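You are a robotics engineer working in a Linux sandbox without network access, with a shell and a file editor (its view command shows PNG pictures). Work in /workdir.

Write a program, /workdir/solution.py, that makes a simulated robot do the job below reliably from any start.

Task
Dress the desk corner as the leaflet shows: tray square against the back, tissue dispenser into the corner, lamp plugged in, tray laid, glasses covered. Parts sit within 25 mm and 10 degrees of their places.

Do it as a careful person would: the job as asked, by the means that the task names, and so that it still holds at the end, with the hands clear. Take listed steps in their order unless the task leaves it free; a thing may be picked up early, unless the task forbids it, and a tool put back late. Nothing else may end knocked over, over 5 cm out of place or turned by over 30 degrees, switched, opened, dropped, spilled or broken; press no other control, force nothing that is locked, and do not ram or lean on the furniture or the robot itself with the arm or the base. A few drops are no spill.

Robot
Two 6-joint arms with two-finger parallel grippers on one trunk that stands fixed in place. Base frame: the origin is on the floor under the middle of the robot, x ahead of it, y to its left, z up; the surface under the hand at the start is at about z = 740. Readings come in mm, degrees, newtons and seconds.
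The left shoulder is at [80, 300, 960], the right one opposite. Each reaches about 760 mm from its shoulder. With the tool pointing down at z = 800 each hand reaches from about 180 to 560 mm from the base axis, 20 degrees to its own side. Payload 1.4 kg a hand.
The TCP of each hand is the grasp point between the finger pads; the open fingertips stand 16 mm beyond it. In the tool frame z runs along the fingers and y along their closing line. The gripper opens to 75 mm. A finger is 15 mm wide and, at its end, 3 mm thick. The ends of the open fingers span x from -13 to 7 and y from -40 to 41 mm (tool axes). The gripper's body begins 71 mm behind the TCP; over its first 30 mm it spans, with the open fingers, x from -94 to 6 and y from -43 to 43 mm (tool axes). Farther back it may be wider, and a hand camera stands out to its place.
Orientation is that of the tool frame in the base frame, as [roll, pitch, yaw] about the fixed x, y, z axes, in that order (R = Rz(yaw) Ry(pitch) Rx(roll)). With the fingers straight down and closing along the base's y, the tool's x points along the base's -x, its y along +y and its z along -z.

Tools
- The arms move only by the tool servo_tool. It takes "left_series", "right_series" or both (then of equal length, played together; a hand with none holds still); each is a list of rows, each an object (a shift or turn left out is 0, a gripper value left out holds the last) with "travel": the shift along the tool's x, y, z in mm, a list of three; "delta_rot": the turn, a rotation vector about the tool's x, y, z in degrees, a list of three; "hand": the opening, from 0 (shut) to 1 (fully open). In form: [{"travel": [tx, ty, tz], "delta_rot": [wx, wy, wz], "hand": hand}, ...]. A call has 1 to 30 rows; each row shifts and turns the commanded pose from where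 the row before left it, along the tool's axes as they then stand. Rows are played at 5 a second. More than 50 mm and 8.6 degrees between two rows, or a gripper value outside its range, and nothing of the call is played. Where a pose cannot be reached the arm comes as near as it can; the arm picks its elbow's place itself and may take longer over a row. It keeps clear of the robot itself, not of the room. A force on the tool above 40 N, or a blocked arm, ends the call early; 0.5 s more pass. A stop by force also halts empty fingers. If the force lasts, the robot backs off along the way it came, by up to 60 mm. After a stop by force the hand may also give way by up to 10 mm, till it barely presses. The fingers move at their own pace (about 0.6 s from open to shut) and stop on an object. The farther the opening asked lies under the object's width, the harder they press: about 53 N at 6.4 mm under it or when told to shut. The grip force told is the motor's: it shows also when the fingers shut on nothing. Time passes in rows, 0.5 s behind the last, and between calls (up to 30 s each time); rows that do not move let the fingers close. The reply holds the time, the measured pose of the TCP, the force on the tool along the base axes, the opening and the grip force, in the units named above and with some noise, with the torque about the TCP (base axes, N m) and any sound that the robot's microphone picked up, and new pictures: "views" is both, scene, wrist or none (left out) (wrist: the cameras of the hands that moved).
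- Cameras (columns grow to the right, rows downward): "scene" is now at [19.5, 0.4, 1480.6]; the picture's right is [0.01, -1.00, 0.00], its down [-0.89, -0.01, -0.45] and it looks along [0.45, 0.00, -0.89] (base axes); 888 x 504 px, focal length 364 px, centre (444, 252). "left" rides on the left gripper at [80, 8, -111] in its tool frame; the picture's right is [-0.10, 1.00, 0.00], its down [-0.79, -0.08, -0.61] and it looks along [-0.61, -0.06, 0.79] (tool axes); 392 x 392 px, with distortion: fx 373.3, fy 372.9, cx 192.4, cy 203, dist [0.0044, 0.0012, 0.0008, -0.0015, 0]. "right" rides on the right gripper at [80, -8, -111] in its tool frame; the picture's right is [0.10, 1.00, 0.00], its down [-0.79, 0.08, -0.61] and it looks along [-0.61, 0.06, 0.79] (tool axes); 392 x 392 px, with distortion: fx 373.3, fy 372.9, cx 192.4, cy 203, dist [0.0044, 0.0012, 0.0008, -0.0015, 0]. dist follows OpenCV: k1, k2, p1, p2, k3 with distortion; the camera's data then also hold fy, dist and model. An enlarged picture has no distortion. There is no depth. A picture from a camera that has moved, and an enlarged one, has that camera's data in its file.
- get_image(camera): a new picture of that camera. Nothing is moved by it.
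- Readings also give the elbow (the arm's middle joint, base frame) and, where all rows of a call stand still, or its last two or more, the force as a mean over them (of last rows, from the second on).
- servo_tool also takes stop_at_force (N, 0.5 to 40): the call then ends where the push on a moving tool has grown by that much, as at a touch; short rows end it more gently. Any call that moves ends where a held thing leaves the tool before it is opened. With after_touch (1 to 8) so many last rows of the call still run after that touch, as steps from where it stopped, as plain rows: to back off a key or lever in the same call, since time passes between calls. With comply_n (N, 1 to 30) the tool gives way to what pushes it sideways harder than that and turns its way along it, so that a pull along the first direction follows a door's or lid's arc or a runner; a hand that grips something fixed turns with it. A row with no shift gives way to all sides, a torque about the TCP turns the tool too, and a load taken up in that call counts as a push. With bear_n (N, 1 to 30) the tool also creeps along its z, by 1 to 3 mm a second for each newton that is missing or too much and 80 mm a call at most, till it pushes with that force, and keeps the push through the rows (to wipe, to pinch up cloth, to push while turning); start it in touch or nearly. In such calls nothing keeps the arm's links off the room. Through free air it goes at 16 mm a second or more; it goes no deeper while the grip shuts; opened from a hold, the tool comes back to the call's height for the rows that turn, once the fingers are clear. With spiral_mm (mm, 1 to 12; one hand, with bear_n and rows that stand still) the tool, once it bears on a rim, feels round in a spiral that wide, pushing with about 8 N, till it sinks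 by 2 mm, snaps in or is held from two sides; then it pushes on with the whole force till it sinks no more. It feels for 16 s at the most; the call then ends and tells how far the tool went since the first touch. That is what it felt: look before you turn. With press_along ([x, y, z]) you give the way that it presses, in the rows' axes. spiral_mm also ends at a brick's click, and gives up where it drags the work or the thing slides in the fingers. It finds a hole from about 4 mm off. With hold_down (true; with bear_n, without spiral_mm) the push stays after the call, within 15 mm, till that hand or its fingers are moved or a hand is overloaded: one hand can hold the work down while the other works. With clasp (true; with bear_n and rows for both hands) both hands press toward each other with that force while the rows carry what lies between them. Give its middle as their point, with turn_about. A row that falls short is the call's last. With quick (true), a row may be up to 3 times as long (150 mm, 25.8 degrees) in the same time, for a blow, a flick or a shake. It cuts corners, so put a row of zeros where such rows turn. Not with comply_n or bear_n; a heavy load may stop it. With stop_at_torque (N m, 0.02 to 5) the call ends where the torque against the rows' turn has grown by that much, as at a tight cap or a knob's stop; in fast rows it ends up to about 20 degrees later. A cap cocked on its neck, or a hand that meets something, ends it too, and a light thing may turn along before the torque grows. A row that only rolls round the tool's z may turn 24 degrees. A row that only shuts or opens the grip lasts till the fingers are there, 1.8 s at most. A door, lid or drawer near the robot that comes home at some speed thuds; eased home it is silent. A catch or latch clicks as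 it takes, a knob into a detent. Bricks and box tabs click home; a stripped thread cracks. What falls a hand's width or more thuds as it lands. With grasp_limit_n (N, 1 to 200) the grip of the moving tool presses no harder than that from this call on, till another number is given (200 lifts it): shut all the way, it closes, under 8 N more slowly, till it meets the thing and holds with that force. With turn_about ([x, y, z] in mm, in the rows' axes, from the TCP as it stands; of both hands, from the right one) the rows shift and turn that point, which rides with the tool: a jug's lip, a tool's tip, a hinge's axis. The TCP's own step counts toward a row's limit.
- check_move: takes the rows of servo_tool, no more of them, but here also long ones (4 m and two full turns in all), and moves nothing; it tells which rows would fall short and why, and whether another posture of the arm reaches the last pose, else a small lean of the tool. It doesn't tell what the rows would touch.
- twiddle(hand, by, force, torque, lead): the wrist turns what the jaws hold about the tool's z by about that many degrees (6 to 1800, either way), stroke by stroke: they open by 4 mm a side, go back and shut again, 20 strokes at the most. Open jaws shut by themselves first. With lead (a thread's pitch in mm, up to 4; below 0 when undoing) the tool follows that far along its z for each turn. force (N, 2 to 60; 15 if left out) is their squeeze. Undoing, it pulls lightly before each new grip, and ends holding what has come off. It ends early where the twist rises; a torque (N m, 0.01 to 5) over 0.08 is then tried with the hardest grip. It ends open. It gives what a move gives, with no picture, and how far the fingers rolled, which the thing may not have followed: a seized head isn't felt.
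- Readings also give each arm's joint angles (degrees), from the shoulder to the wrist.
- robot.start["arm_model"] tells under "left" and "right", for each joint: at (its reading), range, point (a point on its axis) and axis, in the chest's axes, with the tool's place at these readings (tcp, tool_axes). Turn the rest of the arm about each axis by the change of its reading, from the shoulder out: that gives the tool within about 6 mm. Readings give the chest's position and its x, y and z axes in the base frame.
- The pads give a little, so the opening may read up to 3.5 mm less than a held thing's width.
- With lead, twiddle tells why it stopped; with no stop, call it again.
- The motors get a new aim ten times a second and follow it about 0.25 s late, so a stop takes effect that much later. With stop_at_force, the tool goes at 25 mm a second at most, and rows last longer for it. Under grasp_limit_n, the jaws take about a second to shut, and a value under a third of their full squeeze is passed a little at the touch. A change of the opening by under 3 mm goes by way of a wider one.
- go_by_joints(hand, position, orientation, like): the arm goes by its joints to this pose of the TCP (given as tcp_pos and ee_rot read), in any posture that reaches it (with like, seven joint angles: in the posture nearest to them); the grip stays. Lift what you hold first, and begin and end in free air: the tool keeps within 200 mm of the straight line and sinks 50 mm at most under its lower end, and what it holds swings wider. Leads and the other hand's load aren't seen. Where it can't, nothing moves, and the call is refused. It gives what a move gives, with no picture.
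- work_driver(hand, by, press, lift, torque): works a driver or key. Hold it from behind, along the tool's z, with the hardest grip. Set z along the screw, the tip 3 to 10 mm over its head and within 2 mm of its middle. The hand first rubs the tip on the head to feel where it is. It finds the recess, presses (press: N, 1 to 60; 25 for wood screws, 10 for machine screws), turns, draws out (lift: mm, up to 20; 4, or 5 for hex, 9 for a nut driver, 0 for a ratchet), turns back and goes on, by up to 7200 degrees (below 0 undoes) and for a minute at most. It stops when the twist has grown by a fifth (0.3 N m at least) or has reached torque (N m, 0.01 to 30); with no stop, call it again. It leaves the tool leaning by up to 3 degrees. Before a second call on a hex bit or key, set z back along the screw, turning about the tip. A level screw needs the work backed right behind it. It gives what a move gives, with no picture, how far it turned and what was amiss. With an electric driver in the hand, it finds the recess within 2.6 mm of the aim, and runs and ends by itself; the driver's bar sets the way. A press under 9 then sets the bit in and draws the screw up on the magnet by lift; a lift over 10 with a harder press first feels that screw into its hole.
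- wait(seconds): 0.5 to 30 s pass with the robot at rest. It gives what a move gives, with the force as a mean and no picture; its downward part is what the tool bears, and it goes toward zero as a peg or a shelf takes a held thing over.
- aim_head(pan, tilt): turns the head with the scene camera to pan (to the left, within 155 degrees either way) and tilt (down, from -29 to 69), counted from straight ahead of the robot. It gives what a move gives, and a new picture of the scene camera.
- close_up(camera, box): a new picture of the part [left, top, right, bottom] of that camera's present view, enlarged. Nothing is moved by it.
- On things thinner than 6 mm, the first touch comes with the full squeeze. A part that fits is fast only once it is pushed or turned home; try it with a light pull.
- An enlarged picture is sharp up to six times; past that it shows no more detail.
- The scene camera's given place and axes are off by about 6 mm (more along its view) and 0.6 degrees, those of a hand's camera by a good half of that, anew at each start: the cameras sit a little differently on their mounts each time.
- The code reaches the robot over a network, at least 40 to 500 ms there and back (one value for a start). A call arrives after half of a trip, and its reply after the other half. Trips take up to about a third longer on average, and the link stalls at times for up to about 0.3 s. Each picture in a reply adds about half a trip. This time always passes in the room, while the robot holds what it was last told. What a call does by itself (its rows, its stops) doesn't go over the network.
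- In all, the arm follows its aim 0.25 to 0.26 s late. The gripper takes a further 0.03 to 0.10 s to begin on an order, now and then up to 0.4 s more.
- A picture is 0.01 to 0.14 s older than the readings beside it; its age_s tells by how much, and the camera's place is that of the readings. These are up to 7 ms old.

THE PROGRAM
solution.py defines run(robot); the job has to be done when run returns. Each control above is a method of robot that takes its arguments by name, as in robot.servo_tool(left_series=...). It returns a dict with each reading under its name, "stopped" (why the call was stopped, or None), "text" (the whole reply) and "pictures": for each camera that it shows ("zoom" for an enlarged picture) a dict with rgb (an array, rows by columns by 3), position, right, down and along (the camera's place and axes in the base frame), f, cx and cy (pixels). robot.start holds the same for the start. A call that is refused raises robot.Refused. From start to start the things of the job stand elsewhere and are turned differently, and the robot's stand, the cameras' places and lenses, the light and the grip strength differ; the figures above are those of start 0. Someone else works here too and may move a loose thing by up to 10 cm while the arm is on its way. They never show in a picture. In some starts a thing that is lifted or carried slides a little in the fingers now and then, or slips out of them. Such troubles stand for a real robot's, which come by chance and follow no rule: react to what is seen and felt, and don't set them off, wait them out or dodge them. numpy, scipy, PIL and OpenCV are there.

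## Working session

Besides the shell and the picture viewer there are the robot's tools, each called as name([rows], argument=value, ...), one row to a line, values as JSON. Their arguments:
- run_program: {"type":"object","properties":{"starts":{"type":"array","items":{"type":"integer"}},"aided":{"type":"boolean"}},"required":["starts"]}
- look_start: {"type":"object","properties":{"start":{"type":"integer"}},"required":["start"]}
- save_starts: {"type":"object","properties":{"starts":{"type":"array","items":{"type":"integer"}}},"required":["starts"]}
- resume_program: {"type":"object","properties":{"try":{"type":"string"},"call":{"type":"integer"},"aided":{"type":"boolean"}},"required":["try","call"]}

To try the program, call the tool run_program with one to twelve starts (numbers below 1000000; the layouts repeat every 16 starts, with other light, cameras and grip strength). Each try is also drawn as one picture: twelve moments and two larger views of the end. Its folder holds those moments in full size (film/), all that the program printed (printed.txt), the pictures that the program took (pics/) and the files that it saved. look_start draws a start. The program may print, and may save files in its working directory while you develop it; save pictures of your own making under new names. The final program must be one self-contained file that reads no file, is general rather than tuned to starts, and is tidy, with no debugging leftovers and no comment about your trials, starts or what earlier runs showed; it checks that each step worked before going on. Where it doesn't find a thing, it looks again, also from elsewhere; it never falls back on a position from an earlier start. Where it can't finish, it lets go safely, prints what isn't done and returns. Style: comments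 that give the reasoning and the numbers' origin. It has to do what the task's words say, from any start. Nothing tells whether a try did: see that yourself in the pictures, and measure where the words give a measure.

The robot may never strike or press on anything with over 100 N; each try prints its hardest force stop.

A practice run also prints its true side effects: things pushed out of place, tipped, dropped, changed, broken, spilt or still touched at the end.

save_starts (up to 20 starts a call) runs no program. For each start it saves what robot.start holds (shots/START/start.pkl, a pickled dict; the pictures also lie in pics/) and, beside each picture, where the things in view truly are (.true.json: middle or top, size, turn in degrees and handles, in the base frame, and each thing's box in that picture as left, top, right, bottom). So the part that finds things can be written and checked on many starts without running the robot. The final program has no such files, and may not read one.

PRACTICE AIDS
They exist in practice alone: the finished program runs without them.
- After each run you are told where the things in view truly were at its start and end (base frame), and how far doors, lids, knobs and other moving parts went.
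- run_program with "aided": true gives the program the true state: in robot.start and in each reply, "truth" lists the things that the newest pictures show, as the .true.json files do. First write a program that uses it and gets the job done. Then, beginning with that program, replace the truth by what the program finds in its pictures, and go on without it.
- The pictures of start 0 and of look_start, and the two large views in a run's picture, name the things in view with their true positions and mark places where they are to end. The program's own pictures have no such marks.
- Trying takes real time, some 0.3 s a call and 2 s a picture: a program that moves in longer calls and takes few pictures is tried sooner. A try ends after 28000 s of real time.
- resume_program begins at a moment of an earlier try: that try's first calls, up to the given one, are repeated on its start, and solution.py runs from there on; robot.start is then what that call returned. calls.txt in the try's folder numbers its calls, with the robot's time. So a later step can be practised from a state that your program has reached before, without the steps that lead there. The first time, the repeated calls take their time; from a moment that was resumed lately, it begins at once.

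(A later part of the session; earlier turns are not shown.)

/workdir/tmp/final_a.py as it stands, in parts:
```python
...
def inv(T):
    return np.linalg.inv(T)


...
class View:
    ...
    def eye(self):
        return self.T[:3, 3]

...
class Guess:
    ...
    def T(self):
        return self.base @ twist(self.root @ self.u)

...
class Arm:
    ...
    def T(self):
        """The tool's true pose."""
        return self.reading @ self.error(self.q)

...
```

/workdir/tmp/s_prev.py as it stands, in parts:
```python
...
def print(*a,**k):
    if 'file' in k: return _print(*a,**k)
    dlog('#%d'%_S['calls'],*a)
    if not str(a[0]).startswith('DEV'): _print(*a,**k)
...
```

View /workdir/tmp/a.png

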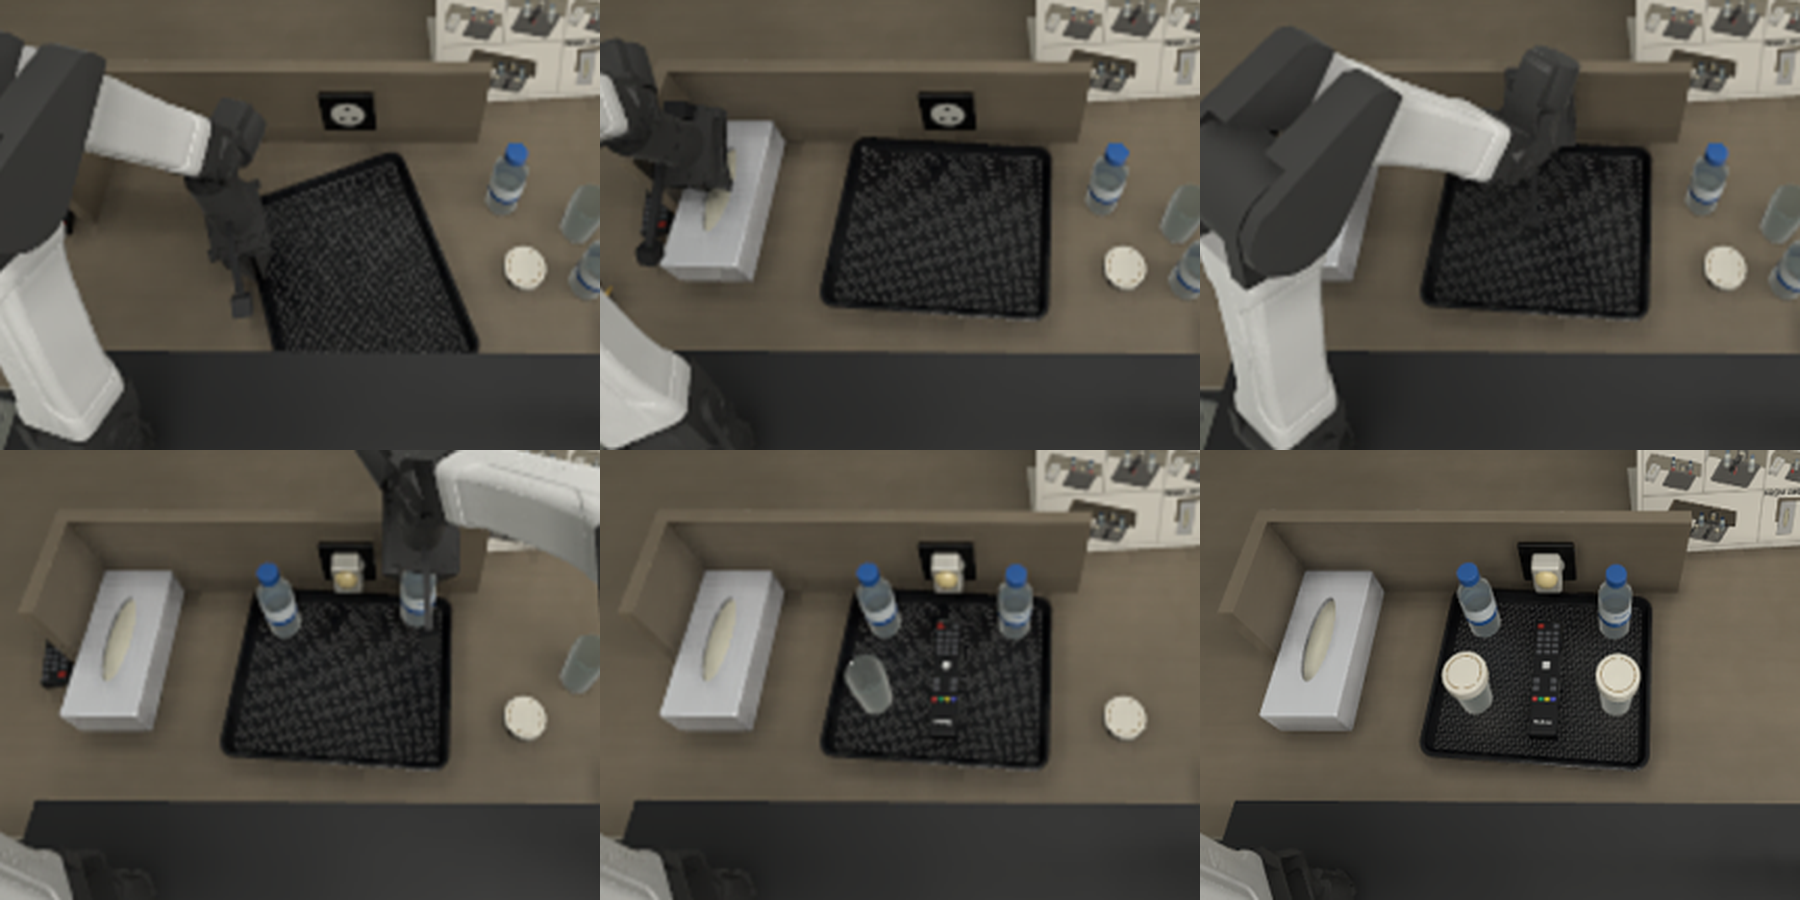

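```bash
cd /workdir; cat tmp/dev.py; ls runs | tail -50 | tr '\n' ' '; grep -h "DEV tray\|DEV slide" runs/057_start9[1-3]/printed.txt runs/057_start9[1-3]/dev.txt 2>/dev/null | head -40
```

```text
# ---- dev harness
import pickle as _pk, time as _tm, os as _os, traceback as _tb
np.set_printoptions(linewidth=200,suppress=True,precision=1)
_NAMES={'tray':'guest tray','tissue dispenser':'tissue dispenser','bottle':'mini water bottle','lamp':'plug-in lamp','cover':'glass cover','remote':'television handset','tumbler':'small tumbler'}
_S={'n':0,'truth':[], 'calls':0}
_LOG=open('dev.txt','w')
def dlog(*a): print(*a,file=_LOG,flush=True)
_print=print
def print(*a,**k):
    if 'file' in k: return _print(*a,**k)
    dlog('#%d'%_S['calls'],*a)
    if not str(a[0]).startswith('DEV'): _print(*a,**k)
class _Spy:
    def __init__(s,r): s._r=r; s.start=r.start; s.Refused=r.Refused
    def __getattr__(s,name):
        f=getattr(s._r,name)
        def g(**k):
            _S['calls']+=1
            r=f(**k)
            if r.get('truth'):
                new=r['truth']; _S['truth']=new+[x for x in _S['truth'] if sum(y['name']==x['name'] for y in new)<(2 if x['name'] in('mini water bottle','glass cover','small tumbler') else 1) and not any(y['name']==x['name'] and norm(np.array(y['centre'])-x['centre'])<30 for y in new)]
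            _S['reply']=r
            odd=[l for l in r.get('text','').splitlines() if not l.startswith(('left_','right_','chest','head','time','taken','left joints allow','right joints allow','truth'))]
            if (odd and name!='close_up') or r.get('stopped'): dlog('#%d'%_S['calls'],'REPLY',name,'|'.join(odd)[:300])
            return r
        return g
def _terr(t):
    tr=[x for x in _S['truth'] if x['name']==_NAMES.get(t.name)]
    if not tr or t.T is None: return ''
    mid=apply(t.T,(1.6 if t.name=='lamp' else 0,0,(t.skin[:,2].max())/2))
    x=min(tr,key=lambda x:norm(np.array(x['centre'])-mid))
    s='(%.0f,%.0f,%.0f'%tuple(mid-x['centre'])
    if t.period: s+=',%.0fd'%(wrap(yaw_of(t.T)-(x['yaw']+(0 if t.name.startswith('tis') else 90))*DEG,t.period)/DEG)
    return s+(' tilt%d'%x['tilt'] if x.get('tilt') else '')+')'
def _draw(v,desk,things,k=1):
    im=cv2.resize(v.rgb,None,fx=k,fy=k,interpolation=cv2.INTER_CUBIC)
    for t in things:
        if t.T is None: continue
        for u in (v.project(t.guess(t.T,1,desk.hulls(t)).edges_in(v)[:,:3])+.5)*k-.5: cv2.circle(im,(int(u[0]*16),int(u[1]*16)),16,(255,0,0),-1,cv2.LINE_AA,4)
    return im
def _state(desk): return [(t.name,None if t.T is None else t.T.copy(),t.doubt) for t in [desk.corner,desk.leaflet]+desk.loose]
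def _armstate(arm,desk): return dict({k:getattr(arm,k) for k in('side','errors','covariance','hold','first_hold','q','mount','reading','width','aim','load')},held=desk.loose.index(arm.held) if arm.held else None,grasp=arm.held.grasps.index(arm.grasp) if arm.held and arm.grasp in arm.held.grasps else None)
_g=Desk.glance
def _glance(self,arm,*a,**k):
    n=_S['n']=_S['n']+1; before=_state(self); ab=_armstate(arm,self); T0=arm.T; self.last_hand=None
    view,S=_g(self,arm,*a,**k); h=self.last_hand; d=twist_of(inv(T0)@arm.T)
    _pk.dump(dict(pic=_S['reply'].get('pictures',{}).get(arm.side),reply={k:v for k,v in _S['reply'].items() if k not in('pictures','truth')},state=before,after=_state(self),arm=ab,truth=_S['truth'],wood=dict(self.wood)),open('g%03d.pkl'%n,'wb'))
    cv2.imwrite('g%03d.jpg'%n,_draw(view,self,self.known(),1.5)[...,::-1])
    dlog('#%d'%_S['calls'],'g%03d'%n,arm.side[0],arm.T[:3,3].round(),'d',d[:3],d[3:]/DEG,'n%d sh%.2f u%.1f'%(h.seen,h.share,norm(h.u)) if h else '',*['%s%s:%.1f/%.1f/%.1f%s'%('*' if t is arm.held else '',t.name[:3],s.colour,s.guess.share,s.visible,_terr(t) if s.stays else 'X'+_terr(t)) for t,s in S.items() if s.visible>.3 or s.guess.seen>12 or t is arm.held])
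    return view,S
Desk.glance=_glance
_sm=Desk.seek
def _seek(self,views,things,doubt):
    t0=_tm.process_time(); r=_sm(self,views,things,doubt)
    if things: dlog('#%d'%_S['calls'],'seek %d %.1fs'%(len(views),_tm.process_time()-t0),*['%s%s%s'%(t.name[:3],'?' if t in r else '!',(_terr(t) or str(t.T[:2,3].round())).replace(' tilt90','')) for t in things if t.T is not None])
    return r
Desk.seek=_seek
_snd=Arm.send
_MOV=[]
def _send(self,poses,*a,**k):
    q0,c0=self.q,joints_for(self.side,self.aim)[0]
    try: return _snd(self,poses,*a,**k)
    finally: _MOV.append(dict(n=_S['calls'],side=self.side,q0=q0,c0=c0,c=joints_for(self.side,poses)[0],q=self.q,held=self.held and self.held.name,k=k))
Arm.send=_send
_s=Desk.survey
def _survey(self,*a,**k):
    n=_S['n']=_S['n']+1; before=_state(self); tr=[]; oc=self.robot.close_up
    def cu(**k):
        r=oc(**k); tr.extend(r.get('truth') or []); return r
    self.robot.__dict__['close_up']=cu
    try: view=_s(self,*a,**k)
    finally: del self.robot.__dict__['close_up']
    _S['truth']=tr
    _pk.dump(dict(rgb=view.rgb,f=view.f,centre=view.centre,T=view.T,state=before,after=_state(self),truth=tr,wood=dict(self.wood)),open('s%03d.pkl'%n,'wb'))
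    cv2.imwrite('s%03d.jpg'%n,_draw(view,self,self.known())[100:850,100:1676,::-1])
    dlog('#%d'%_S['calls'],'s%03d'%n,*['%s%s'%(t.name[:3],'MISSING' if t.T is None else _terr(t) or '-') for t in self.loose])
    return view
Desk.survey=_survey
if 'run' in globals():
    _run=run
    def run(robot):
        t=_tm.process_time()
        try: _run(_Spy(robot))
        except Exception: print(_tb.format_exc()[-1500:])
        _pk.dump(_MOV,open('mov.pkl','wb')); print('calls',_S['calls'],'cpu %.0f'%(_tm.process_time()-t))
054_start65 054_start66 055_start67 055_start68 055_start69 055_start70 055_start71 055_start72 055_start73 055_start74 055_start75 055_start76 055_start77 055_start78 056_start79 056_start80 056_start81 056_start82 056_start83 056_start84 056_start85 056_start86 056_start87 056_start88 056_start89 056_start90 057_start100 057_start101 057_start102 057_start91 057_start92 057_start93 057_start94 057_start95 057_start96 057_start97 057_start98 057_start99 058_start2000 058_start2001 058_start2002 058_start2003 058_start2004 058_start2005 058_start2006 058_start2007 058_start2008 058_start2009 058_start2010 058_start2011 #46 DEV slide left 31 183 [   0.7 -159.5   24.5]
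#59 DEV tray [-2.8 -3.3] [ 0.2 -1.2  1.2  0.2] (-0,1,0,0d)
#61 DEV tray [-5.1 -5.3] [ 0.3 -1.3  0.4  0.3] (-0,1,-0,0d)
#62 DEV tray [ 3.5 -7.1] (6,1,0,2d)
#45 DEV slide right 31 2 [129.   -1.   24.5]
#56 DEV tray [  3.  -11.9] [ 1.8 -1.  -1.2 -0. ] (-0,-4,0,-1d)
#58 DEV tray [ 1.6 -1.4] [ 1.6 -1.1 -0.   0. ] (2,-4,-0,-1d)
#59 DEV tray [ 2.  -1.5] (1,-4,0,-0d)
#45 DEV slide left 31 183 [   0.7 -159.5   24.5]
#55 DEV tray [-3.5 -1.9] [ 0.1 -0.8  0.9  0.1] (2,0,-0,0d)
#57 DEV tray [-5.1 -4.7] [-0.4 -1.1  0.1  0.2] (-0,0,-0,0d)
#58 DEV tray [ 4.3 -7. ] (7,0,0,2d)
```

```bash
cd /workdir; cat src/e_arm.py
```

```text
# ---------------------------------------------------------------------------
# Moving an arm, and knowing where its hand truly is
# ---------------------------------------------------------------------------
PARKED = np.array([120, -10, 95, 80, 0, 0]) * DEG  # beside the trunk, out of the scene camera's sight
BRISK, STEADY, GENTLE = 32.0, 16.0, 5.0  # mean mm a row; the fastest rows are half as long again


def finger_outline(width):
    """The fingers' edges as the hand camera sees them, in the tool frame."""
    def part(a, b, side, inward, count, start, end):
        a, b = [(np.array(p) + (0, width / 2, 0)) * (1, side, 1) for p in (a, b)]
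        return line(a + (b - a) * start, a + (b - a) * end, inward, DARK, count)

    tip, knee, heel = (6.35, 2.6, 14.6), (6.55, 7.35, -12.6), (6.7, 24, -52.5)
    parts = []
    for side in (-1, 1):
        parts += [part(tip, knee, side, (0, -side, 0), 12, 0.1, 0.9),
                  part(knee, heel, side, (0, -side, 0), 16, 0.1, 0.6)]
        if width > 20:
            parts.append(part((-11.2, -0.4, 7.2), (-51.6, 2.5, -36.7), side, (0, side, 0), 12, 0.2, 0.9))
    return np.vstack(parts)


def finger_screens(width):
    """Hulls, in the tool frame, of what the hand hides from its own camera."""
    hulls = [Hull.around(grid((-90, 7), (-70, 70), (-66, -100)))]
    end = [(9, -1.5, 18), (9, 5, 18), (-13, -1.5, 12), (9, 10, -12), (-35, -1.5, -12), (9, -1.5, -12)]
    root = [(9, -1.5, -10), (9, 9, -10), (-34, -1.5, -10), (9, 28, -52), (9, 28, -70), (-85, 0, -70), (9, 0, -70)]
    return hulls + [Hull.around((np.array(points) + (0, width / 2, 0)) * (1, side, 1))
                    for points in (end, root) for side in (-1, 1)]


class Arm:
    def __init__(self, robot, side):
        self.robot, self.side = robot, side
        self.parked = PARKED * (SIDES[side], 1, 1, 1, 1, 1)
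        self.errors, self.covariance = np.zeros(len(ERROR_TERMS) + 1), np.eye(len(ERROR_TERMS) + 1)
        self.held, self.grasp = None, None
        self.hold, self.first_hold = None, None  # the held thing's pose in the tool frame: now, and as taken
        self.load, self.mishaps = NO_LOAD, Counter()  # mishaps: how often each grasp has gone wrong
        self.q, self.mount = None, None  # mount: the camera's pose in the tool frame
        self.read(robot.start)
        self.aim = self.reading  # the commanded pose, from which the next rows count

    # -- where the hand is --------------------------------------------------
    def read(self, reply):
        T = shift(*reply[self.side + "_tcp_pos"])
        T[:3, :3] = Rotation.from_euler("xyz", reply[self.side + "_ee_rot"], degrees=True).as_matrix()
        self.width, self.told = reply[self.side + "_grip_width"], reply.get("text", "")
        if self.held and "snap" in self.told:
            self.held.snapped = True
        before, self.reading, self.q = self.q, T, joints_for(self.side, T)[0]
        if before is not None:  # the local error terms fade over some 60 degrees of joint travel
            keep = np.r_[np.ones(len(self.errors) - 6), np.full(6, math.exp(-norm(self.q - before) / (60 * DEG)))]
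            self.errors = self.errors * keep
            self.covariance = self.covariance * np.outer(keep, keep) + np.diag(1 - keep ** 2)
        self.carry_along()

    def carry_along(self):
        if self.held:
            T = self.T @ self.hold
            if not self.held.lifted:  # it stays flat on the desk, however the hand tilts
                pinch = apply(inv(self.hold), PINCH)
                T = standing(*apply(T, pinch)[:2], DESK_Z, yaw_of(T)) @ shift(*-pinch[:2])
            self.held.T = T

    def forget_load(self):
        self.held.lose()
        self.held = None

    def error(self, q):
        rates, sag = error_rates(self.side, q, self.load)
        return twist(rates @ self.errors + sag)

    @property
    def T(self):
        """The tool's true pose."""
        return self.reading @ self.error(self.q)

    @property
    def is_parked(self):
        return np.abs(self.q - self.parked).max() < 5 * DEG

    def postures(self, T, rounds=1):
        """Joint readings that truly bring the tool to T, and the angle left to the limits."""
        q, slack = joints_for(self.side, T)
        for _ in range(rounds):
            q, slack = joints_for(self.side, T @ inv(self.error(q)))
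        return q, slack

    def guess(self):
        rates = error_rates(self.side, self.q, self.load)[0]
        return Guess(self.T, np.linalg.cholesky(rates @ self.covariance @ rates.T))

    def learn(self, guess):
        """Kalman update of the error terms from a fitted guess of the present pose."""
        gain = self.covariance @ error_rates(self.side, self.q, self.load)[0].T @ inv(guess.root).T
        self.errors = self.errors + gain @ guess.u
        self.covariance = self.covariance - gain @ (np.eye(6) - guess.covariance) @ gain.T
        self.carry_along()

    def loosen_foot(self, spread):
        """Allow for a desk that is believed to be this far from where it is: mm along x and y, and a turn."""
        self.covariance[FOOT_TERMS, FOOT_TERMS] += (spread / FOOT_SIZES) ** 2

    @property
    def foot_error(self):
        """The level part of the foot's error, as a pose that carries the base frame."""
        x, y, yaw = self.errors[FOOT_TERMS] * FOOT_SIZES
        foot = link_frames(self.side, self.q)[0]
        return foot @ standing(x, y, 0, yaw) @ inv(foot)

    @foot_error.setter
    def foot_error(self, T):
        foot = link_frames(self.side, self.q)[0]
        self.errors[FOOT_TERMS] = twist_of(inv(foot) @ T @ foot)[[0, 1, 5]] / FOOT_SIZES

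    def view(self):
        view = View(self.send(self.aim[None], views="wrist")["pictures"][self.side])
        if self.mount is None:
            self.mount = inv(self.reading) @ view.T
        view.T = self.T @ self.mount
        view.screens = [hull.at(inv(self.mount)) for hull in finger_screens(self.width)]
        return view

    def calibrate_mount(self):
        """Find the camera's place on the hand from the fingers' outlines at three openings."""
        root = np.diag([2.4, 1.6, 4.6] + [0.2 * DEG] * 3)  # the mounts' scatter, in the camera's axes
        for width in (OPEN, 35, 0):
            self.grip(width)
            view = self.view()
            view.screens = []
            gap = self.width if width else -2.1  # shut pads are pressed in
            mount, fingers = Guess(self.mount, root), Guess(np.eye(4), np.zeros(6), lambda _: finger_outline(gap))
            fit_outlines([view], [mount], [fingers], (18, 12, 8, 5, 3, 2.5))
            if fingers.share > 0.5:
                self.mount, root = mount.T, root @ np.linalg.cholesky(mount.covariance)
        self.grip(OPEN)

    def clearance(self, q, width, solids, loaded=False):
        """For each posture, the least gap from the arm, and its load, to the solids and to the robot."""
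        frames = link_frames(self.side, q)
        tool, hand = frames[6] @ self.error(q), hand_balls(self.side, width)
        parts = [(tool, hand)] + [(tool @ inv(frames[6]) @ frames[k], balls) for k, balls in LINK_BALLS.items()]
        centres = np.concatenate([apply(T, balls[:, :3]) for T, balls in parts], 1)
        radii = np.concatenate([balls[:, 3] for _, balls in parts])
        # The fingers have to come near the desk top, the rest should not.
        above = (centres[..., 2] - radii)[:, 2 * len(FINGER_BALLS):].min(1) - DESK_Z - Tray.FLOOR
        # The servo keeps the hand off the robot by its readings, so both poses have to be clear.
        found = [above, gaps(solids + ROBOT_PARTS[self.side], centres, radii),
                 gaps(SERVO_GUARDS[self.side], apply(frames[6], hand[:, :3]), hand[:, 3]) - 2]
        if loaded and self.held:
            found.append(gaps(solids + ROBOT_PARTS[self.side], apply(tool @ self.hold, self.held.skin), 0))
        return np.min(found, axis=0)

    # -- moving -------------------------------------------------------------
    def send(self, poses, width=None, **options):
        """Play one row for each commanded pose; returns the last reply."""
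        steps = twist_of(inv(np.concatenate([self.aim[None], poses[:-1]])) @ poses)
        rows = [{"travel": step[:3].tolist(), "delta_rot": (step[3:] / DEG).tolist()} for step in steps]
        if width is not None:
            rows[0]["hand"] = float(np.clip(width / OPEN, 0, 1))
        for first in range(0, len(rows), 30):
            reply = self.robot.servo_tool(**{self.side + "_series": rows[first:first + 30]}, **options)
            self.read(reply)
            self.aim = poses[first:first + 30][-1]
            # A row that falls short also ends the call, but only the text says so.
            if reply["stopped"] or "out of reach" in self.told:
                self.aim = self.reading
                raise Trouble(f"the {self.side} arm stopped: {reply['stopped'] or 'out of reach'}")
            if self.held and not self.grasp.fits(self.width):
                raise Trouble(f"the {self.held.name} slipped out of the fingers")
        return reply

    def grip(self, width, force=200):
        self.send(np.array([self.aim] * (1 if force == 200 else 4)), width, grasp_limit_n=force)

    def lag(self):
        """How far each joint stays behind its command through friction (measured in small steps)."""
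        shoulder = abs(gravity_torques(link_frames(self.side, self.q))[1])
        return np.array([0.17, 0.17 + 0.03 * shoulder, 0.17, 0.13, 0.2, 0.15]) * DEG

    def command(self, q):
        """The command that holds these postures against the load, were there no friction."""
        return q - load_torques(link_frames(self.side, q), self.load) / STIFFNESS

    def follow(self, q, pace, width=None, **options):
        """Move along closely spaced postures, easing in and out."""
        lag, poses = self.lag(), tool_at(self.side, q)
        extra = joints_for(self.side, self.aim)[0] - self.command(self.q)
        lead = np.clip(extra, -lag, lag)
        # What the command had beyond friction fades out, so that a change of load comes softly.
        fading = 1 + int(np.abs(extra - lead).max() / (1.5 * DEG))
        steps = twist_of(inv(poses[:-1]) @ poses[1:])
        # A row may shift 50 mm and turn 8.6 degrees, so a degree counts as 7 mm.
        way = np.r_[0, np.cumsum(np.maximum(norm(steps[:, :3]), 7 * norm(steps[:, 3:]) / DEG) + 1e-6)]
        t = np.linspace(0, 1, math.ceil(way[-1] / pace) + fading + 1)[1:]
        t = t - 0.3 * np.sin(2 * math.pi * t) / (2 * math.pi) * (1 if pace == BRISK else 2)
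        rows = np.stack([np.interp(t * way[-1], way, angles) for angles in q.T], 1)
        commands = self.command(rows) + np.outer(np.maximum(1 - np.arange(1, len(t) + 1) / fading, 0), extra - lead)
        for command, step in zip(commands, np.diff(np.vstack([self.q, rows]), axis=0)):
            lead = np.clip(lead + 4 * step, -lag, lag)  # each joint is led by its lag in the way that it goes
            command += lead
        commands = np.clip(commands, JOINT_LOW - 0.7 * SPARE, JOINT_HIGH + 0.7 * SPARE)
        self.send(tool_at(self.side, np.vstack([commands, commands[-1]])), width, **options)

    def line(self, T):
        """Postures along the straight way from here to the true pose T."""
        q, slack = self.postures(between(self.T, T, 12), 2)
        if slack[1:].min() < -2 * SPARE or np.abs(np.diff(q, axis=0)).max() > 30 * DEG:
            raise Trouble(f"the {self.side} arm can't go straight there")
        return q

    def reach(self, T, pace=STEADY, width=None, **options):
        self.follow(self.line(T), pace, width, **options)

    def carry(self, place, pace=GENTLE, push=None, point=None):
        """Move the load straight to this pose; it bears its weight, or pushes with a force at a point of it.

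        The joints are so soft that a command beyond a surface would skid along it.  So the command
        stays at the surface, and each joint is led by just the angle that yields the force.
        """
        force = self.held.weight * UP if push is None else push
        self.load = -force, apply(self.hold, self.held.skin.mean(0) if point is None else point)
        self.reach(place @ inv(self.hold), pace)

    def relax(self):
        T, self.load = self.T, NO_LOAD
        self.reach(T)

    def settle(self, T, tolerance=1.0, tries=3):
        """Nudge the joints till the tool is within tolerance of the true pose T."""
        if norm(twist_of(inv(self.T) @ T)[3:]) > 2 * DEG:
            self.reach(T, GENTLE)
        for _ in range(tries):
            if norm(self.T[:3, 3] - T[:3, 3]) < tolerance:
                break
            wanted, command = self.postures(T, 2)[0], joints_for(self.side, self.aim)[0]
            way, extra = np.sign(wanted - self.q), command - self.command(self.q)
            # A joint that goes on keeps the lead that it has; one that turns back first crosses its friction.
            led = self.command(wanted) + way * np.clip(way * extra, self.lag() * 0.8, 2.5 * DEG)
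            command = np.where(np.abs(wanted - self.q) > 0.04 * DEG, led, command)
            self.send(tool_at(self.side, np.array([command] * 2)))

    def reset_aim(self, q):
        """Command a posture in absolute terms, which rids the rows' origin of any drift."""
        T = tool_at(self.side, q)
        angles = Rotation.from_matrix(T[:3, :3]).as_euler("xyz", degrees=True)
        self.read(self.robot.go_by_joints(hand=self.side, position=T[:3, 3].tolist(), orientation=angles.tolist()))
        self.aim = T
```

```bash
cd /workdir; cat src/f_desk.py
```

```text
# ---------------------------------------------------------------------------
# What is known of the desk
# ---------------------------------------------------------------------------
class Sighting:
    """A thing's outline fitted to pictures near a trial pose, and how far the pictures bear it out."""

    def __init__(self, views, thing, guess):
        self.T, self.guess = guess.T, guess
        weights, times, score, faced = np.abs(thing.samples[:, 4]), 0, 0, False
        for view in views:
            poses = facing(view, thing, self.T[None])
            faces = thing.samples[:, 5:] @ apply(inv(poses[0]), view.eye) >= 0
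            seen, faced = faces & view.sees(apply(poses[0], thing.samples[:, :3]), guess.hulls), faced | faces
            times, score = times + seen, score + colour_scores(view, thing.samples[seen], poses)[0]
        self.visible = weights @ np.minimum(times, 2) / weights.sum()  # 1: all of it shows; 2: all of it twice
        self.colour = score / max(weights @ times, 0.1)
        self.merit = (self.colour + guess.share) * math.sqrt(self.visible)
        # True sightings reach 0.7 or more in both measures; look-alikes fail in at least one.
        self.holds = (self.visible > 0.3 and guess.seen >= 15 and min(self.colour, guess.share) > 0.45
                      and self.colour + guess.share > 1.25)
        self.telling = faced[thing.samples[:, 4] > 0].all()  # it was seen from the side that tells it from others
        # From low down the colour samples miss, but an outline that stays put tells enough.
        self.stays = self.holds or guess.seen >= 12 and guess.share > 0.7
        self.gone = not self.stays and guess.seen >= 12 and guess.share < 0.5


def facing(view, thing, poses):
    """The poses, turned toward the eye if the thing is round."""
    if thing.period:
        return poses
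    eye = apply(inv(poses), view.eye)
    return poses @ turn(2, np.arctan2(eye[:, 1], eye[:, 0]))


class Desk:
    def __init__(self, robot):
        self.robot = robot
        self.corner, self.leaflet, self.tray, self.dispenser = Corner(), Leaflet(), Tray(), Dispenser()
        self.lamp, self.remote = Lamp(), Remote()
        self.bottles, self.tumblers, self.covers = [Bottle(), Bottle()], [Tumbler(), Tumbler()], [Cover(), Cover()]
        # The most distinct things are sought first, so that they can't be taken for the others.
        self.loose = [self.tray, self.dispenser, *self.bottles, self.lamp, *self.covers, self.remote, *self.tumblers]
        self.uneven = []  # places where a load came down on something unseen
        self.plain, self.given_scene_pose, self.scene_pose, self.wood = None, None, None, {}

    def known(self, *without):
        return [t for t in [self.corner, self.leaflet] + self.loose if t.T is not None and t not in without]

    def missing(self, *more):
        return [thing for thing in [*more, *self.loose] if thing.T is None]

    def solids(self, *without):
        return [solid for thing in self.known(*without) for solid in thing.solids_at(thing.T)]

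    def hulls(self, *without):
        robot = [part.hull for part in (ROBOT_BODY, *PARKED_BULK.values())]
        return robot + [hull for thing in self.known(*without) for hull in thing.hulls()]

    def places(self, step, margin=0):
        """Points all over the desk top; before the corner is found, all over the arms' range."""
        if self.corner.T is None:
            return grid(np.arange(250, 850, step), np.arange(-450, 550, step), [DESK_Z])
        x0, x1, y0, y1 = np.array(DESK_AREA) + (margin, -margin, margin, -margin)
        return apply(self.corner.T, grid(np.arange(x0, x1, step), np.arange(y0, y1, step), [0]))

    def floor(self, places):
        """The height at which something stands at these places: on the tray or on the desk."""
        if self.tray.T is None:
            return np.full(len(places), DESK_Z)
        return DESK_Z + Tray.FLOOR * (Tray.bulk.at(self.tray.T).distance(places * (1, 1, 0) + (DESK_Z + 9) * UP) < 0)

    def find_wood(self, view, camera):
        """Take the wood's colour from the warmer half of the bare desk; if little shows, from before.

        Wood is the warmest thing about, by 0.12 or more, which tells it from things not yet found.
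        """
        def middle(shades, percentile):
            return np.median(shades[shades[:, 1] >= np.percentile(shades[:, 1], percentile)], axis=0)

        if camera not in self.wood:
            self.wood[camera] = middle(view.shade[::4, ::4].reshape(-1, 3), 85)
        points = self.places(12, 20)
        shades = sample(view.shade, view.project(points[view.sees(points, self.hulls())]))
        shades = shades[shades[:, 1] > self.wood[camera][1] - 0.07]
        if len(shades) > 30:
            self.wood[camera] = middle(shades, 30)
        view.wood = self.wood[camera]

    def sighting(self, views, thing, T, doubt):
        """Fit the thing's outline, starting from T, which may be off by doubt."""
        guess = thing.guess(T, doubt, self.hulls(thing))
        if len(views) > 1:  # only the nearest that show it, as colours and fine edges fade with the distance
            merits = np.array([len(guess.edges_in(view)) / norm(T[:3, 3] - view.eye) ** 3 for view in views])
            views = [views[k] for k in np.argsort(-merits)[:3] if merits[k] >= 0.25 * merits.max()]
        reach = np.clip(1.5 * doubt * max(view.f / norm(T[:3, 3] - view.eye) for view in views), 4, 20)
        cameras = [Guess(view.T, view.doubt) for view in views]
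        fit_outlines(views, cameras, [guess], (reach, 0.7 * reach, 0.4 * reach + 2, 3, 2.5))
        sighting = Sighting(views, thing, guess)
        for view, camera in zip(views, cameras):
            view.T = camera.base
        return sighting

    def search(self, views, thing, doubt=0):
        """Look for the thing all over the pictures; returns the best sighting that holds, if any."""
        places, hulls = self.places(thing.step, thing.inset), self.hulls(thing)
        if thing is not self.tray:
            places[:, 2] = self.floor(places)
        colour, points = thing.anchors
        height, likely = points[0][2] * UP, np.zeros(len(places), bool)
        for view in views:
            near = cv2.dilate(view.colour(colour), np.ones((3, 3)))
            hits = sample(near, view.project(places + height), cv2.BORDER_CONSTANT) > 0
            likely[hits] |= view.sees(places[hits] + height, hulls)
        places = places[likely]
        places = places[gaps(self.solids(thing), places[:, None] + 12 * UP, 0) > 8]
        trials = [standing(*places.T, yaw) @ shift(-x, -y) for yaw in thing.yaws for x, y, _ in points]
        scores = np.zeros((len(trials), len(places)))
        for view in views:
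            p = view.local(places + height)
            shown = (np.abs(p[:, :2]) < p[:, 2:] * view.centre / view.f + thing.reach).all(1)
            shown[shown] = in_sight(view.eye, places[shown] + height, hulls)
            scores[:, shown] += [colour_scores(view, thing.samples, facing(view, thing, poses[shown]))
                                 for poses in trials]
        which, scores, found = scores.argmax(0), scores.max(0) / np.abs(thing.samples[:, 4]).sum(), []
        while len(scores) and scores.max() > 0.1 and len(found) < 4:
            k = scores.argmax()
            found.append(max((self.sighting(views, thing, trials[which[k]][k] @ variant, 2 * thing.step + doubt)
                              for variant in thing.variants), key=lambda s: s.merit + s.holds))
            scores[norm(places - places[k]) < 5 * thing.step] = -1
        found += [self.sighting(views, thing, home, 6) for home in thing.homes
                  if not any(norm(home[:3, 3] - other.T[:3, 3]) < 30 for other in self.known(thing, self.tray))]
        return max((s for s in found if s.holds and s.telling), key=lambda s: s.merit, default=None)

    def scene_view(self):
        """The scene camera's picture at twice its size, put together from four close-ups."""
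        plain = self.plain
        height, width = plain["rgb"].shape[:2]
        whole = dict(plain, rgb=np.zeros((2 * height, 2 * width, 3), np.uint8),
                     f=2 * plain["f"], cx=2 * plain["cx"], cy=2 * plain["cy"])
        for left, top in grid((0, width // 2), (0, height // 2)).tolist():
            part = self.robot.close_up(camera="scene", box=[left, top, left + width // 2, top + height // 2])
            part = part["pictures"]["zoom"]
            scale = whole["f"] / part["f"]
            to_whole = np.array([[scale, 0, whole["cx"] - 0.5 - scale * (part["cx"] - 0.5)],
                                 [0, scale, whole["cy"] - 0.5 - scale * (part["cy"] - 0.5)]])
            cv2.warpAffine(part["rgb"], to_whole, (2 * width, 2 * height), whole["rgb"], cv2.INTER_NEAREST,
                           cv2.BORDER_TRANSPARENT)
        view = View(whole)
        if self.scene_pose is not None:
            view.T = self.scene_pose
        self.find_wood(view, "scene")
        return view

    def calibrate_scene(self, view):
        """Fit the scene camera's pose to the robot's own front edge and to everything known."""
        def front_edge(_):
            sides = [line((135, y, 860), (160, y, 860), (0, -y, 0), DARK, 6) for y in (-430, 430)]
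            front = [line((162, -430, 860), (162, 430, 860), (-1, 0, 0), kind, 40) for kind in (DARK, COOL)]
            return np.vstack(sides + front)

        things = [thing for thing in self.known() if thing is not self.leaflet]
        camera = Guess(self.given_scene_pose, [5, 5, 7] + [0.6 * DEG] * 3)
        camera.u = np.linalg.solve(camera.root, twist_of(inv(camera.base) @ view.T))
        guesses = [thing.guess(thing.T, 15, self.hulls(thing)) for thing in things]
        fit_outlines([view], [camera], guesses + [Guess(np.eye(4), [0.5, 0.5, 0.5, 0, 0, 0], front_edge)],
                     (20, 14, 10, 6, 4, 3, 2.5) if len(things) == 1 else (4, 3, 2.5))
        self.scene_pose = view.T
        for thing, guess in zip(things, guesses):
            thing.T = guess.T

    def update(self, view, doubt):
        """Check each thing where it is believed to be, then search for those that are missing."""
        for thing in self.known(self.corner):
            sighting = max((self.sighting([view], thing, thing.T, off) for off in (3, 10)), key=lambda s: s.merit)
            if sighting.holds:
                thing.T, thing.doubt = sighting.T, doubt
            elif sighting.visible > 0.6:
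                thing.lose()
        self.seek([view], self.missing(self.leaflet), doubt)

    def seek(self, views, things, doubt):
        """Find these things afresh; returns those that two pictures don't yet bear out."""
        unsure = []
        for thing in things:
            thing.T = None
        for thing in things:
            sighting = self.search(views, thing)
            if sighting:
                thing.T, thing.doubt = sighting.T, doubt
            if not sighting or sighting.visible < thing.enough or any(isinstance(t, thing.mimics) for t in unsure):
                unsure.append(thing)
        return unsure

    def find_corner(self):
        """Find the socket with the head camera, turned elsewhere if need be; from then on the head stays as it is."""
        for pan, tilt in ((0, 60), (0, 50), (20, 55), (-20, 55)):
            self.plain = self.robot.aim_head(pan=pan, tilt=tilt)["pictures"]["scene"]
            view = self.scene_view()
            sighting = self.search([view], self.corner)
            if sighting:
                self.corner.T, self.given_scene_pose = sighting.T, view.T
                self.calibrate_scene(view)
                self.find_wood(view, "scene")
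                self.seek([view], self.missing(self.leaflet), 1.0)
                self.calibrate_scene(view)
                return self.update(view, 1.0)

    def spot_corner(self, arm):
        """Look for the socket with a hand camera whose true pose is still some degrees in doubt."""
        view = arm.view()
        self.find_wood(view, arm.side)
        view.doubt = np.array([8, 8, 8, 2.5 * DEG, 2.5 * DEG, 2.5 * DEG])
        sighting = self.search([view], self.corner, 25)
        if sighting:
            self.corner.T = sighting.T

    def survey(self):
        """Look over the desk with the scene camera; the arms must be out of its sight."""
        view = self.scene_view()
        self.update(view, 1.0)
        return view

    def glance(self, arm):
        """Look with the hand camera, which corrects the hand's pose and the things in sight.

        Returns the view and a sighting for each thing that should show in it.
        """
        view = arm.view()
        self.find_wood(view, arm.side)
        sightings = {arm.held: self.look_at_load(view, arm)} if arm.held else {}

        def fresh(things):
            return [thing.guess(thing.T, max(thing.doubt, 0.5), self.hulls(thing)) for thing in things]

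        things = self.known(arm.held, self.leaflet)
        parts = [guess.edges_in(view) for guess in fresh(things)]
        things, E = [thing for thing, part in zip(things, parts) if len(part) > 5], np.vstack(parts)
        if not things:
            return view, sightings
        # How far off the edges may show, as an angle: from the hand's turns and from its shifts.
        root = arm.guess().root
        spread = norm(root[3:]).max() + norm(root[:3]).max() / np.median(norm(E[:, :3] - view.eye))
        reach = np.clip(2 * spread * view.f, 6, 16)
        starts = [view.T] + (rough_aims(view, E, min(2 * spread, 8 * DEG), 3) if spread > 1.3 * DEG else [])
        fits = []
        for start in starts:
            hand, guesses = arm.guess(), fresh(things)
            hand.u = np.linalg.solve(hand.root, twist_of(inv(hand.base) @ start @ inv(arm.mount)))
            agreed = fit_outlines([view], [hand], guesses, (reach, 0.8 * reach, 0.5 * reach + 1, 4, 3, 2.5), arm.mount)
            fits.append((agreed - hand.u @ hand.u, hand, guesses))
        _, hand, guesses = max(fits, key=lambda fit: fit[0])
        view.T = hand.T @ arm.mount
        self.last_hand = hand  # DEV
        if hand.share > 0.45 and hand.seen > 20:
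            arm.learn(hand)
        for thing, guess in zip(things, guesses):
            sighting = Sighting([view], thing, guess)
            if not sighting.stays and guess.seen >= 12:  # it may only be a little farther off than was thought
                loosely = self.sighting([view], thing, thing.T, 10)
                sighting = loosely if loosely.holds else sighting
            if sighting.stays and sighting.visible > 0.3 and thing is not self.corner:  # a sliver would mislead
                thing.T, thing.doubt = sighting.T, 1.0
            elif sighting.gone and sighting.visible > 0.6 and thing is not self.corner:
                thing.doubt = 3.0
            sightings[thing] = sighting
        return view, sightings

    def look_at_load(self, view, arm):
        """See how the held thing lies in the fingers: as before, as it was taken, or else sunk or swung."""
        thing, tool = arm.held, arm.T
        pinch = standing(*apply(tool, PINCH), heading_of(tool))

        def slipped(sunk, swung):
            return pinch @ shift(0, 0, -sunk) @ turn(1, swung * DEG) @ inv(pinch) @ thing.T

        def fitted(T, reaches):
            axes, point = (inv(T) @ pinch)[:3, :3], (inv(T) @ pinch)[:3, 3]
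            rates = np.block([[axes, np.cross(point, axes.T).T], [np.zeros((3, 3)), axes]])
            guess = Guess(T, rates * thing.play, thing.outline, self.hulls(thing))
            fit_outlines([view], [Guess(view.T, np.zeros(6))], [guess], reaches)
            return guess

        def merit(guess):
            return guess.share - 0.01 * norm(apply(guess.T, thing.skin) - apply(thing.T, thing.skin)).mean() ** 0.5

        narrow, wide = (7, 4, 3, 2.5), (20, 13, 8, 4, 3, 2.5)
        as_taken = tool @ arm.first_hold if thing.lifted else thing.T
        guess = max(fitted(thing.T, narrow), fitted(thing.T, wide), fitted(as_taken, narrow), key=merit)
        if guess.share < 0.92 and thing.lifted:
            slid = max((fitted(slipped(*slip), wide) for slip in thing.slips), key=merit)
            # Among so many tries one fits a little better by chance; a real slide halves the misfit.
            if 1.05 - slid.share < 0.5 * (1.05 - guess.share):
                guess = slid
        if guess.share > 0.5:
            arm.hold, thing.T = arm.hold @ inv(thing.T) @ guess.T, guess.T
        return Sighting([view], thing, guess)
```

```bash
cd /workdir; cat > tmp/t80.py <<'E'
import pickle,glob,numpy as np,math,re,os
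np.set_printoptions(precision=1,suppress=True,linewidth=200)
def yaw(T): return math.atan2(T[1,0],T[0,0])
def wrap(a,p): return (a+p/2)%p-p/2
rows=[]
for d in sorted(glob.glob('runs/05[2-7]_start*')):
    ss=sorted(glob.glob(d+'/s[0-9]*.pkl'))
    if not ss: print(d,'no head'); continue
    slides=[l.split()[2:5] for l in open(d+'/dev.txt') if 'DEV slide' in l]
    s=pickle.load(open(ss[-1],'rb'))
    st={n:T for n,T,_ in s['after']}
    tr={x['name']:x for x in s['truth']}
    if st['tray'] is None or 'guest tray' not in tr: continue
    off=np.linalg.inv(st['desk corner'])@st['tray']
    a=wrap(yaw(off),math.pi)
    gap=-(off[0,3]+133.5)+140*abs(a)
    t=tr['guest tray']; cx=round((t['centre'][0]+134-10)/50)*50+10
    ta=math.radians(wrap(t['yaw']+90,180))
    tgap=cx-(t['centre'][0]+133.5)+140*abs(ta)
    o=np.linalg.inv(st['desk corner'])@st['tissue dispenser'] if st['tissue dispenser'] is not None else np.eye(4)
    print(d[5:],'seen x%.1f y%.1f a%.1f gap %.1f | true x%.1f a%.1f gap %.1f | disp %.1f %.1f %.1f'%(off[0,3]+133.5,off[1,3],math.degrees(a),gap,t['centre'][0]+133.5-cx,math.degrees(ta),tgap,o[0,3]+114,o[1,3]-336,math.degrees(wrap(yaw(o),math.pi))),' '.join('%s%s/%s'%(x[0][0],x[1],int(x[2])//60) for x in slides))
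E
python3 tmp/t80.py
```

```text
052_start45 seen x0.4 y-6.6 a-1.1 gap 2.3 | true x-2.5 a-1.0 gap 4.9 | disp -0.7 -0.1 -0.0 sleft/0
052_start47 seen x-3.3 y1.3 a0.1 gap 3.5 | true x-0.5 a0.0 gap 0.5 | disp -0.2 0.1 -0.1 sright/0
053_start0 seen x-33.2 y-20.5 a-8.0 gap 52.8 | true x14.5 a-8.0 gap 5.0 | disp -39.0 -59.5 -20.1 
053_start2 seen x-2.2 y-23.8 a-0.4 gap 3.1 | true x-1.5 a0.0 gap 1.5 | disp -82.2 -40.3 -3.6 
053_start5 seen x-36.4 y-41.2 a87.0 gap 248.9 | true x11.5 a87.0 gap 201.1 | disp -32.1 -85.6 -12.0 
053_start6 seen x-35.8 y1.8 a-13.7 gap 69.2 | true x14.5 a-14.0 gap 19.7 | disp -46.5 -50.0 -10.7 
054_start55 seen x-2.9 y0.9 a-0.0 gap 2.9 | true x-0.5 a0.0 gap 0.5 | disp -0.3 -0.0 -0.1 sleft/0
054_start56 seen x-1.6 y-0.5 a0.1 gap 1.8 | true x0.5 a0.0 gap -0.5 | disp -0.3 -1.0 -0.1 sright/0
054_start57 seen x3.0 y1.7 a-0.0 gap -2.9 | true x-0.5 a0.0 gap 0.5 | disp 0.0 -1.2 -0.0 sleft/0 sleft/0
054_start58 seen x-1.4 y2.5 a-0.0 gap 1.5 | true x0.5 a0.0 gap -0.5 | disp -0.5 0.1 -0.1 sright/0
054_start59 seen x3.1 y-9.9 a-0.0 gap -3.0 | true x-0.5 a0.0 gap 0.5 | disp 0.0 -0.5 -0.1 sleft/0
runs/054_start60 no head
054_start61 seen x-1.3 y-3.8 a-1.1 gap 4.1 | true x-3.5 a-1.0 gap 5.9 | disp -0.9 -0.5 -0.0 sleft/0 sleft/0
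054_start62 seen x2.9 y-1.5 a-0.1 gap -2.8 | true x-0.5 a0.0 gap 0.5 | disp -0.2 -0.0 -0.2 sright/0
054_start63 seen x-1.4 y2.1 a0.0 gap 1.5 | true x-0.5 a0.0 gap 0.5 | disp 0.0 -0.0 -0.0 sright/0
054_start64 seen x2.2 y5.1 a0.2 gap -1.7 | true x-0.5 a0.0 gap 0.5 | disp -0.1 -0.0 -0.1 sright/0
054_start65 seen x2.9 y4.6 a-0.1 gap -2.6 | true x-0.5 a0.0 gap 0.5 | disp -0.4 -0.3 0.1 sleft/0
054_start66 seen x-2.8 y-2.1 a-0.0 gap 2.9 | true x-0.5 a0.0 gap 0.5 | disp -4.2 -0.5 -0.0 sleft/0
055_start67 seen x3.2 y-0.0 a-0.1 gap -3.1 | true x-0.5 a0.0 gap 0.5 | disp -0.3 -0.0 -0.1 sright/0
055_start68 seen x-2.9 y-5.1 a-1.2 gap 5.7 | true x-2.5 a-1.0 gap 4.9 | disp -0.4 0.0 -0.2 sleft/0
055_start69 seen x7.0 y0.5 a-0.0 gap -6.9 | true x-0.5 a0.0 gap 0.5 | disp -0.5 0.0 -0.1 sleft/0 sleft/0
055_start70 seen x-0.2 y0.1 a0.0 gap 0.2 | true x-0.5 a0.0 gap 0.5 | disp -0.2 -0.1 -0.0 sright/0
055_start71 seen x-3.2 y0.0 a0.0 gap 3.2 | true x-0.5 a0.0 gap 0.5 | disp -0.1 -0.0 -0.1 sleft/0
055_start72 seen x-1.5 y2.7 a-0.1 gap 1.8 | true x-0.5 a0.0 gap 0.5 | disp -0.2 0.3 -0.2 sright/0
055_start73 seen x3.1 y-3.3 a0.0 gap -3.1 | true x-0.5 a0.0 gap 0.5 | disp -0.2 -0.1 -0.1 sleft/0 sleft/0
055_start74 seen x-1.4 y-2.4 a0.1 gap 1.6 | true x0.5 a0.0 gap -0.5 | disp -0.3 -1.1 -0.1 sright/0
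055_start75 seen x3.0 y-9.2 a-0.0 gap -3.0 | true x-0.5 a0.0 gap 0.5 | disp -0.1 -0.2 -0.0 sleft/0
055_start76 seen x7.2 y-0.3 a-0.0 gap -7.1 | true x-0.5 a0.0 gap 0.5 | disp -0.3 0.1 -0.3 sright/0
055_start77 seen x2.7 y-8.9 a0.2 gap -2.1 | true x-0.5 a0.0 gap 0.5 | disp -0.2 -0.7 -0.0 sleft/0
055_start78 seen x2.7 y-2.5 a-0.1 gap -2.6 | true x-0.5 a0.0 gap 0.5 | disp -0.1 0.1 -0.1 sright/0
056_start79 seen x-0.6 y2.2 a0.1 gap 0.8 | true x-0.5 a0.0 gap 0.5 | disp -0.8 0.1 -0.0 sright/0
056_start80 seen x2.5 y6.6 a-0.0 gap -2.5 | true x-0.5 a0.0 gap 0.5 | disp -0.2 0.2 0.0 sright/0
056_start81 seen x3.2 y3.8 a-0.0 gap -3.1 | true x-0.5 a0.0 gap 0.5 | disp -0.2 0.0 -0.1 sleft/0
056_start82 seen x-2.8 y2.0 a0.1 gap 3.0 | true x-0.5 a0.0 gap 0.5 | disp -0.2 0.0 -0.1 sleft/0
056_start83 seen x3.3 y2.6 a-0.0 gap -3.2 | true x-0.5 a0.0 gap 0.5 | disp -0.4 -1.8 -0.1 sright/0
056_start84 seen x-3.8 y-2.3 a-1.5 gap 7.4 | true x-3.5 a-1.0 gap 5.9 | disp -0.4 0.0 -0.1 sleft/0
056_start85 seen x3.2 y-0.6 a-0.1 gap -3.0 | true x-0.5 a0.0 gap 0.5 | disp -0.3 -0.0 -0.1 sleft/0 sleft/0
056_start86 seen x-0.7 y2.1 a-0.0 gap 0.8 | true x-0.5 a0.0 gap 0.5 | disp -0.0 -0.1 -0.0 sright/0
runs/056_start87 no head
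056_start88 seen x-2.0 y2.1 a-0.1 gap 2.2 | true x-0.5 a0.0 gap 0.5 | disp -0.2 -0.4 -0.1 sright/0
056_start89 seen x3.1 y-2.7 a-0.1 gap -2.8 | true x-0.5 a0.0 gap 0.5 | disp 0.0 0.1 -0.1 sleft/0 sleft/0
056_start90 seen x-1.5 y0.9 a-0.1 gap 1.7 | true x-0.5 a0.0 gap 0.5 | disp -0.6 -0.7 -0.2 sright/0
057_start100 seen x-3.4 y-6.3 a-1.3 gap 6.5 | true x-3.5 a-1.0 gap 5.9 | disp -0.6 -1.1 -0.1 sleft/0
057_start101 seen x6.5 y1.7 a0.1 gap -6.3 | true x-0.5 a0.0 gap 0.5 | disp -0.3 -0.2 -0.1 sleft/0 sleft/0
057_start102 seen x-0.4 y0.3 a-0.0 gap 0.5 | true x-0.5 a0.0 gap 0.5 | disp 0.2 -0.3 0.0 sright/0
057_start91 seen x3.1 y-9.0 a-0.1 gap -2.9 | true x-0.5 a0.0 gap 0.5 | disp -1.6 0.1 -0.1 sleft/0
057_start92 seen x-2.0 y-0.1 a0.1 gap 2.3 | true x-0.5 a0.0 gap 0.5 | disp -0.7 0.2 -0.1 sright/0
057_start93 seen x2.5 y-8.3 a-0.2 gap -2.0 | true x-0.5 a0.0 gap 0.5 | disp -0.4 -0.0 0.0 sleft/0
057_start94 seen x3.1 y-2.6 a-0.1 gap -2.9 | true x-0.5 a0.0 gap 0.5 | disp 0.0 0.0 -0.1 sright/0
057_start95 seen x-0.5 y0.5 a-0.0 gap 0.5 | true x-0.5 a0.0 gap 0.5 | disp 0.1 -0.1 -0.1 sleft/0
057_start96 seen x2.9 y5.4 a-0.1 gap -2.5 | true x-0.5 a0.0 gap 0.5 | disp -0.5 0.0 -0.0 sright/0
057_start97 seen x2.9 y6.4 a-0.0 gap -2.8 | true x-0.5 a0.0 gap 0.5 | disp -0.3 -0.4 0.1 sleft/0
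057_start98 seen x-3.3 y-2.7 a-0.1 gap 3.5 | true x-0.5 a0.0 gap 0.5 | disp -0.3 -0.3 -0.2 sleft/0
057_start99 seen x-1.8 y1.8 a0.1 gap 2.0 | true x-0.5 a0.0 gap 0.5 | disp -0.2 -0.7 -0.1 sright/0
```

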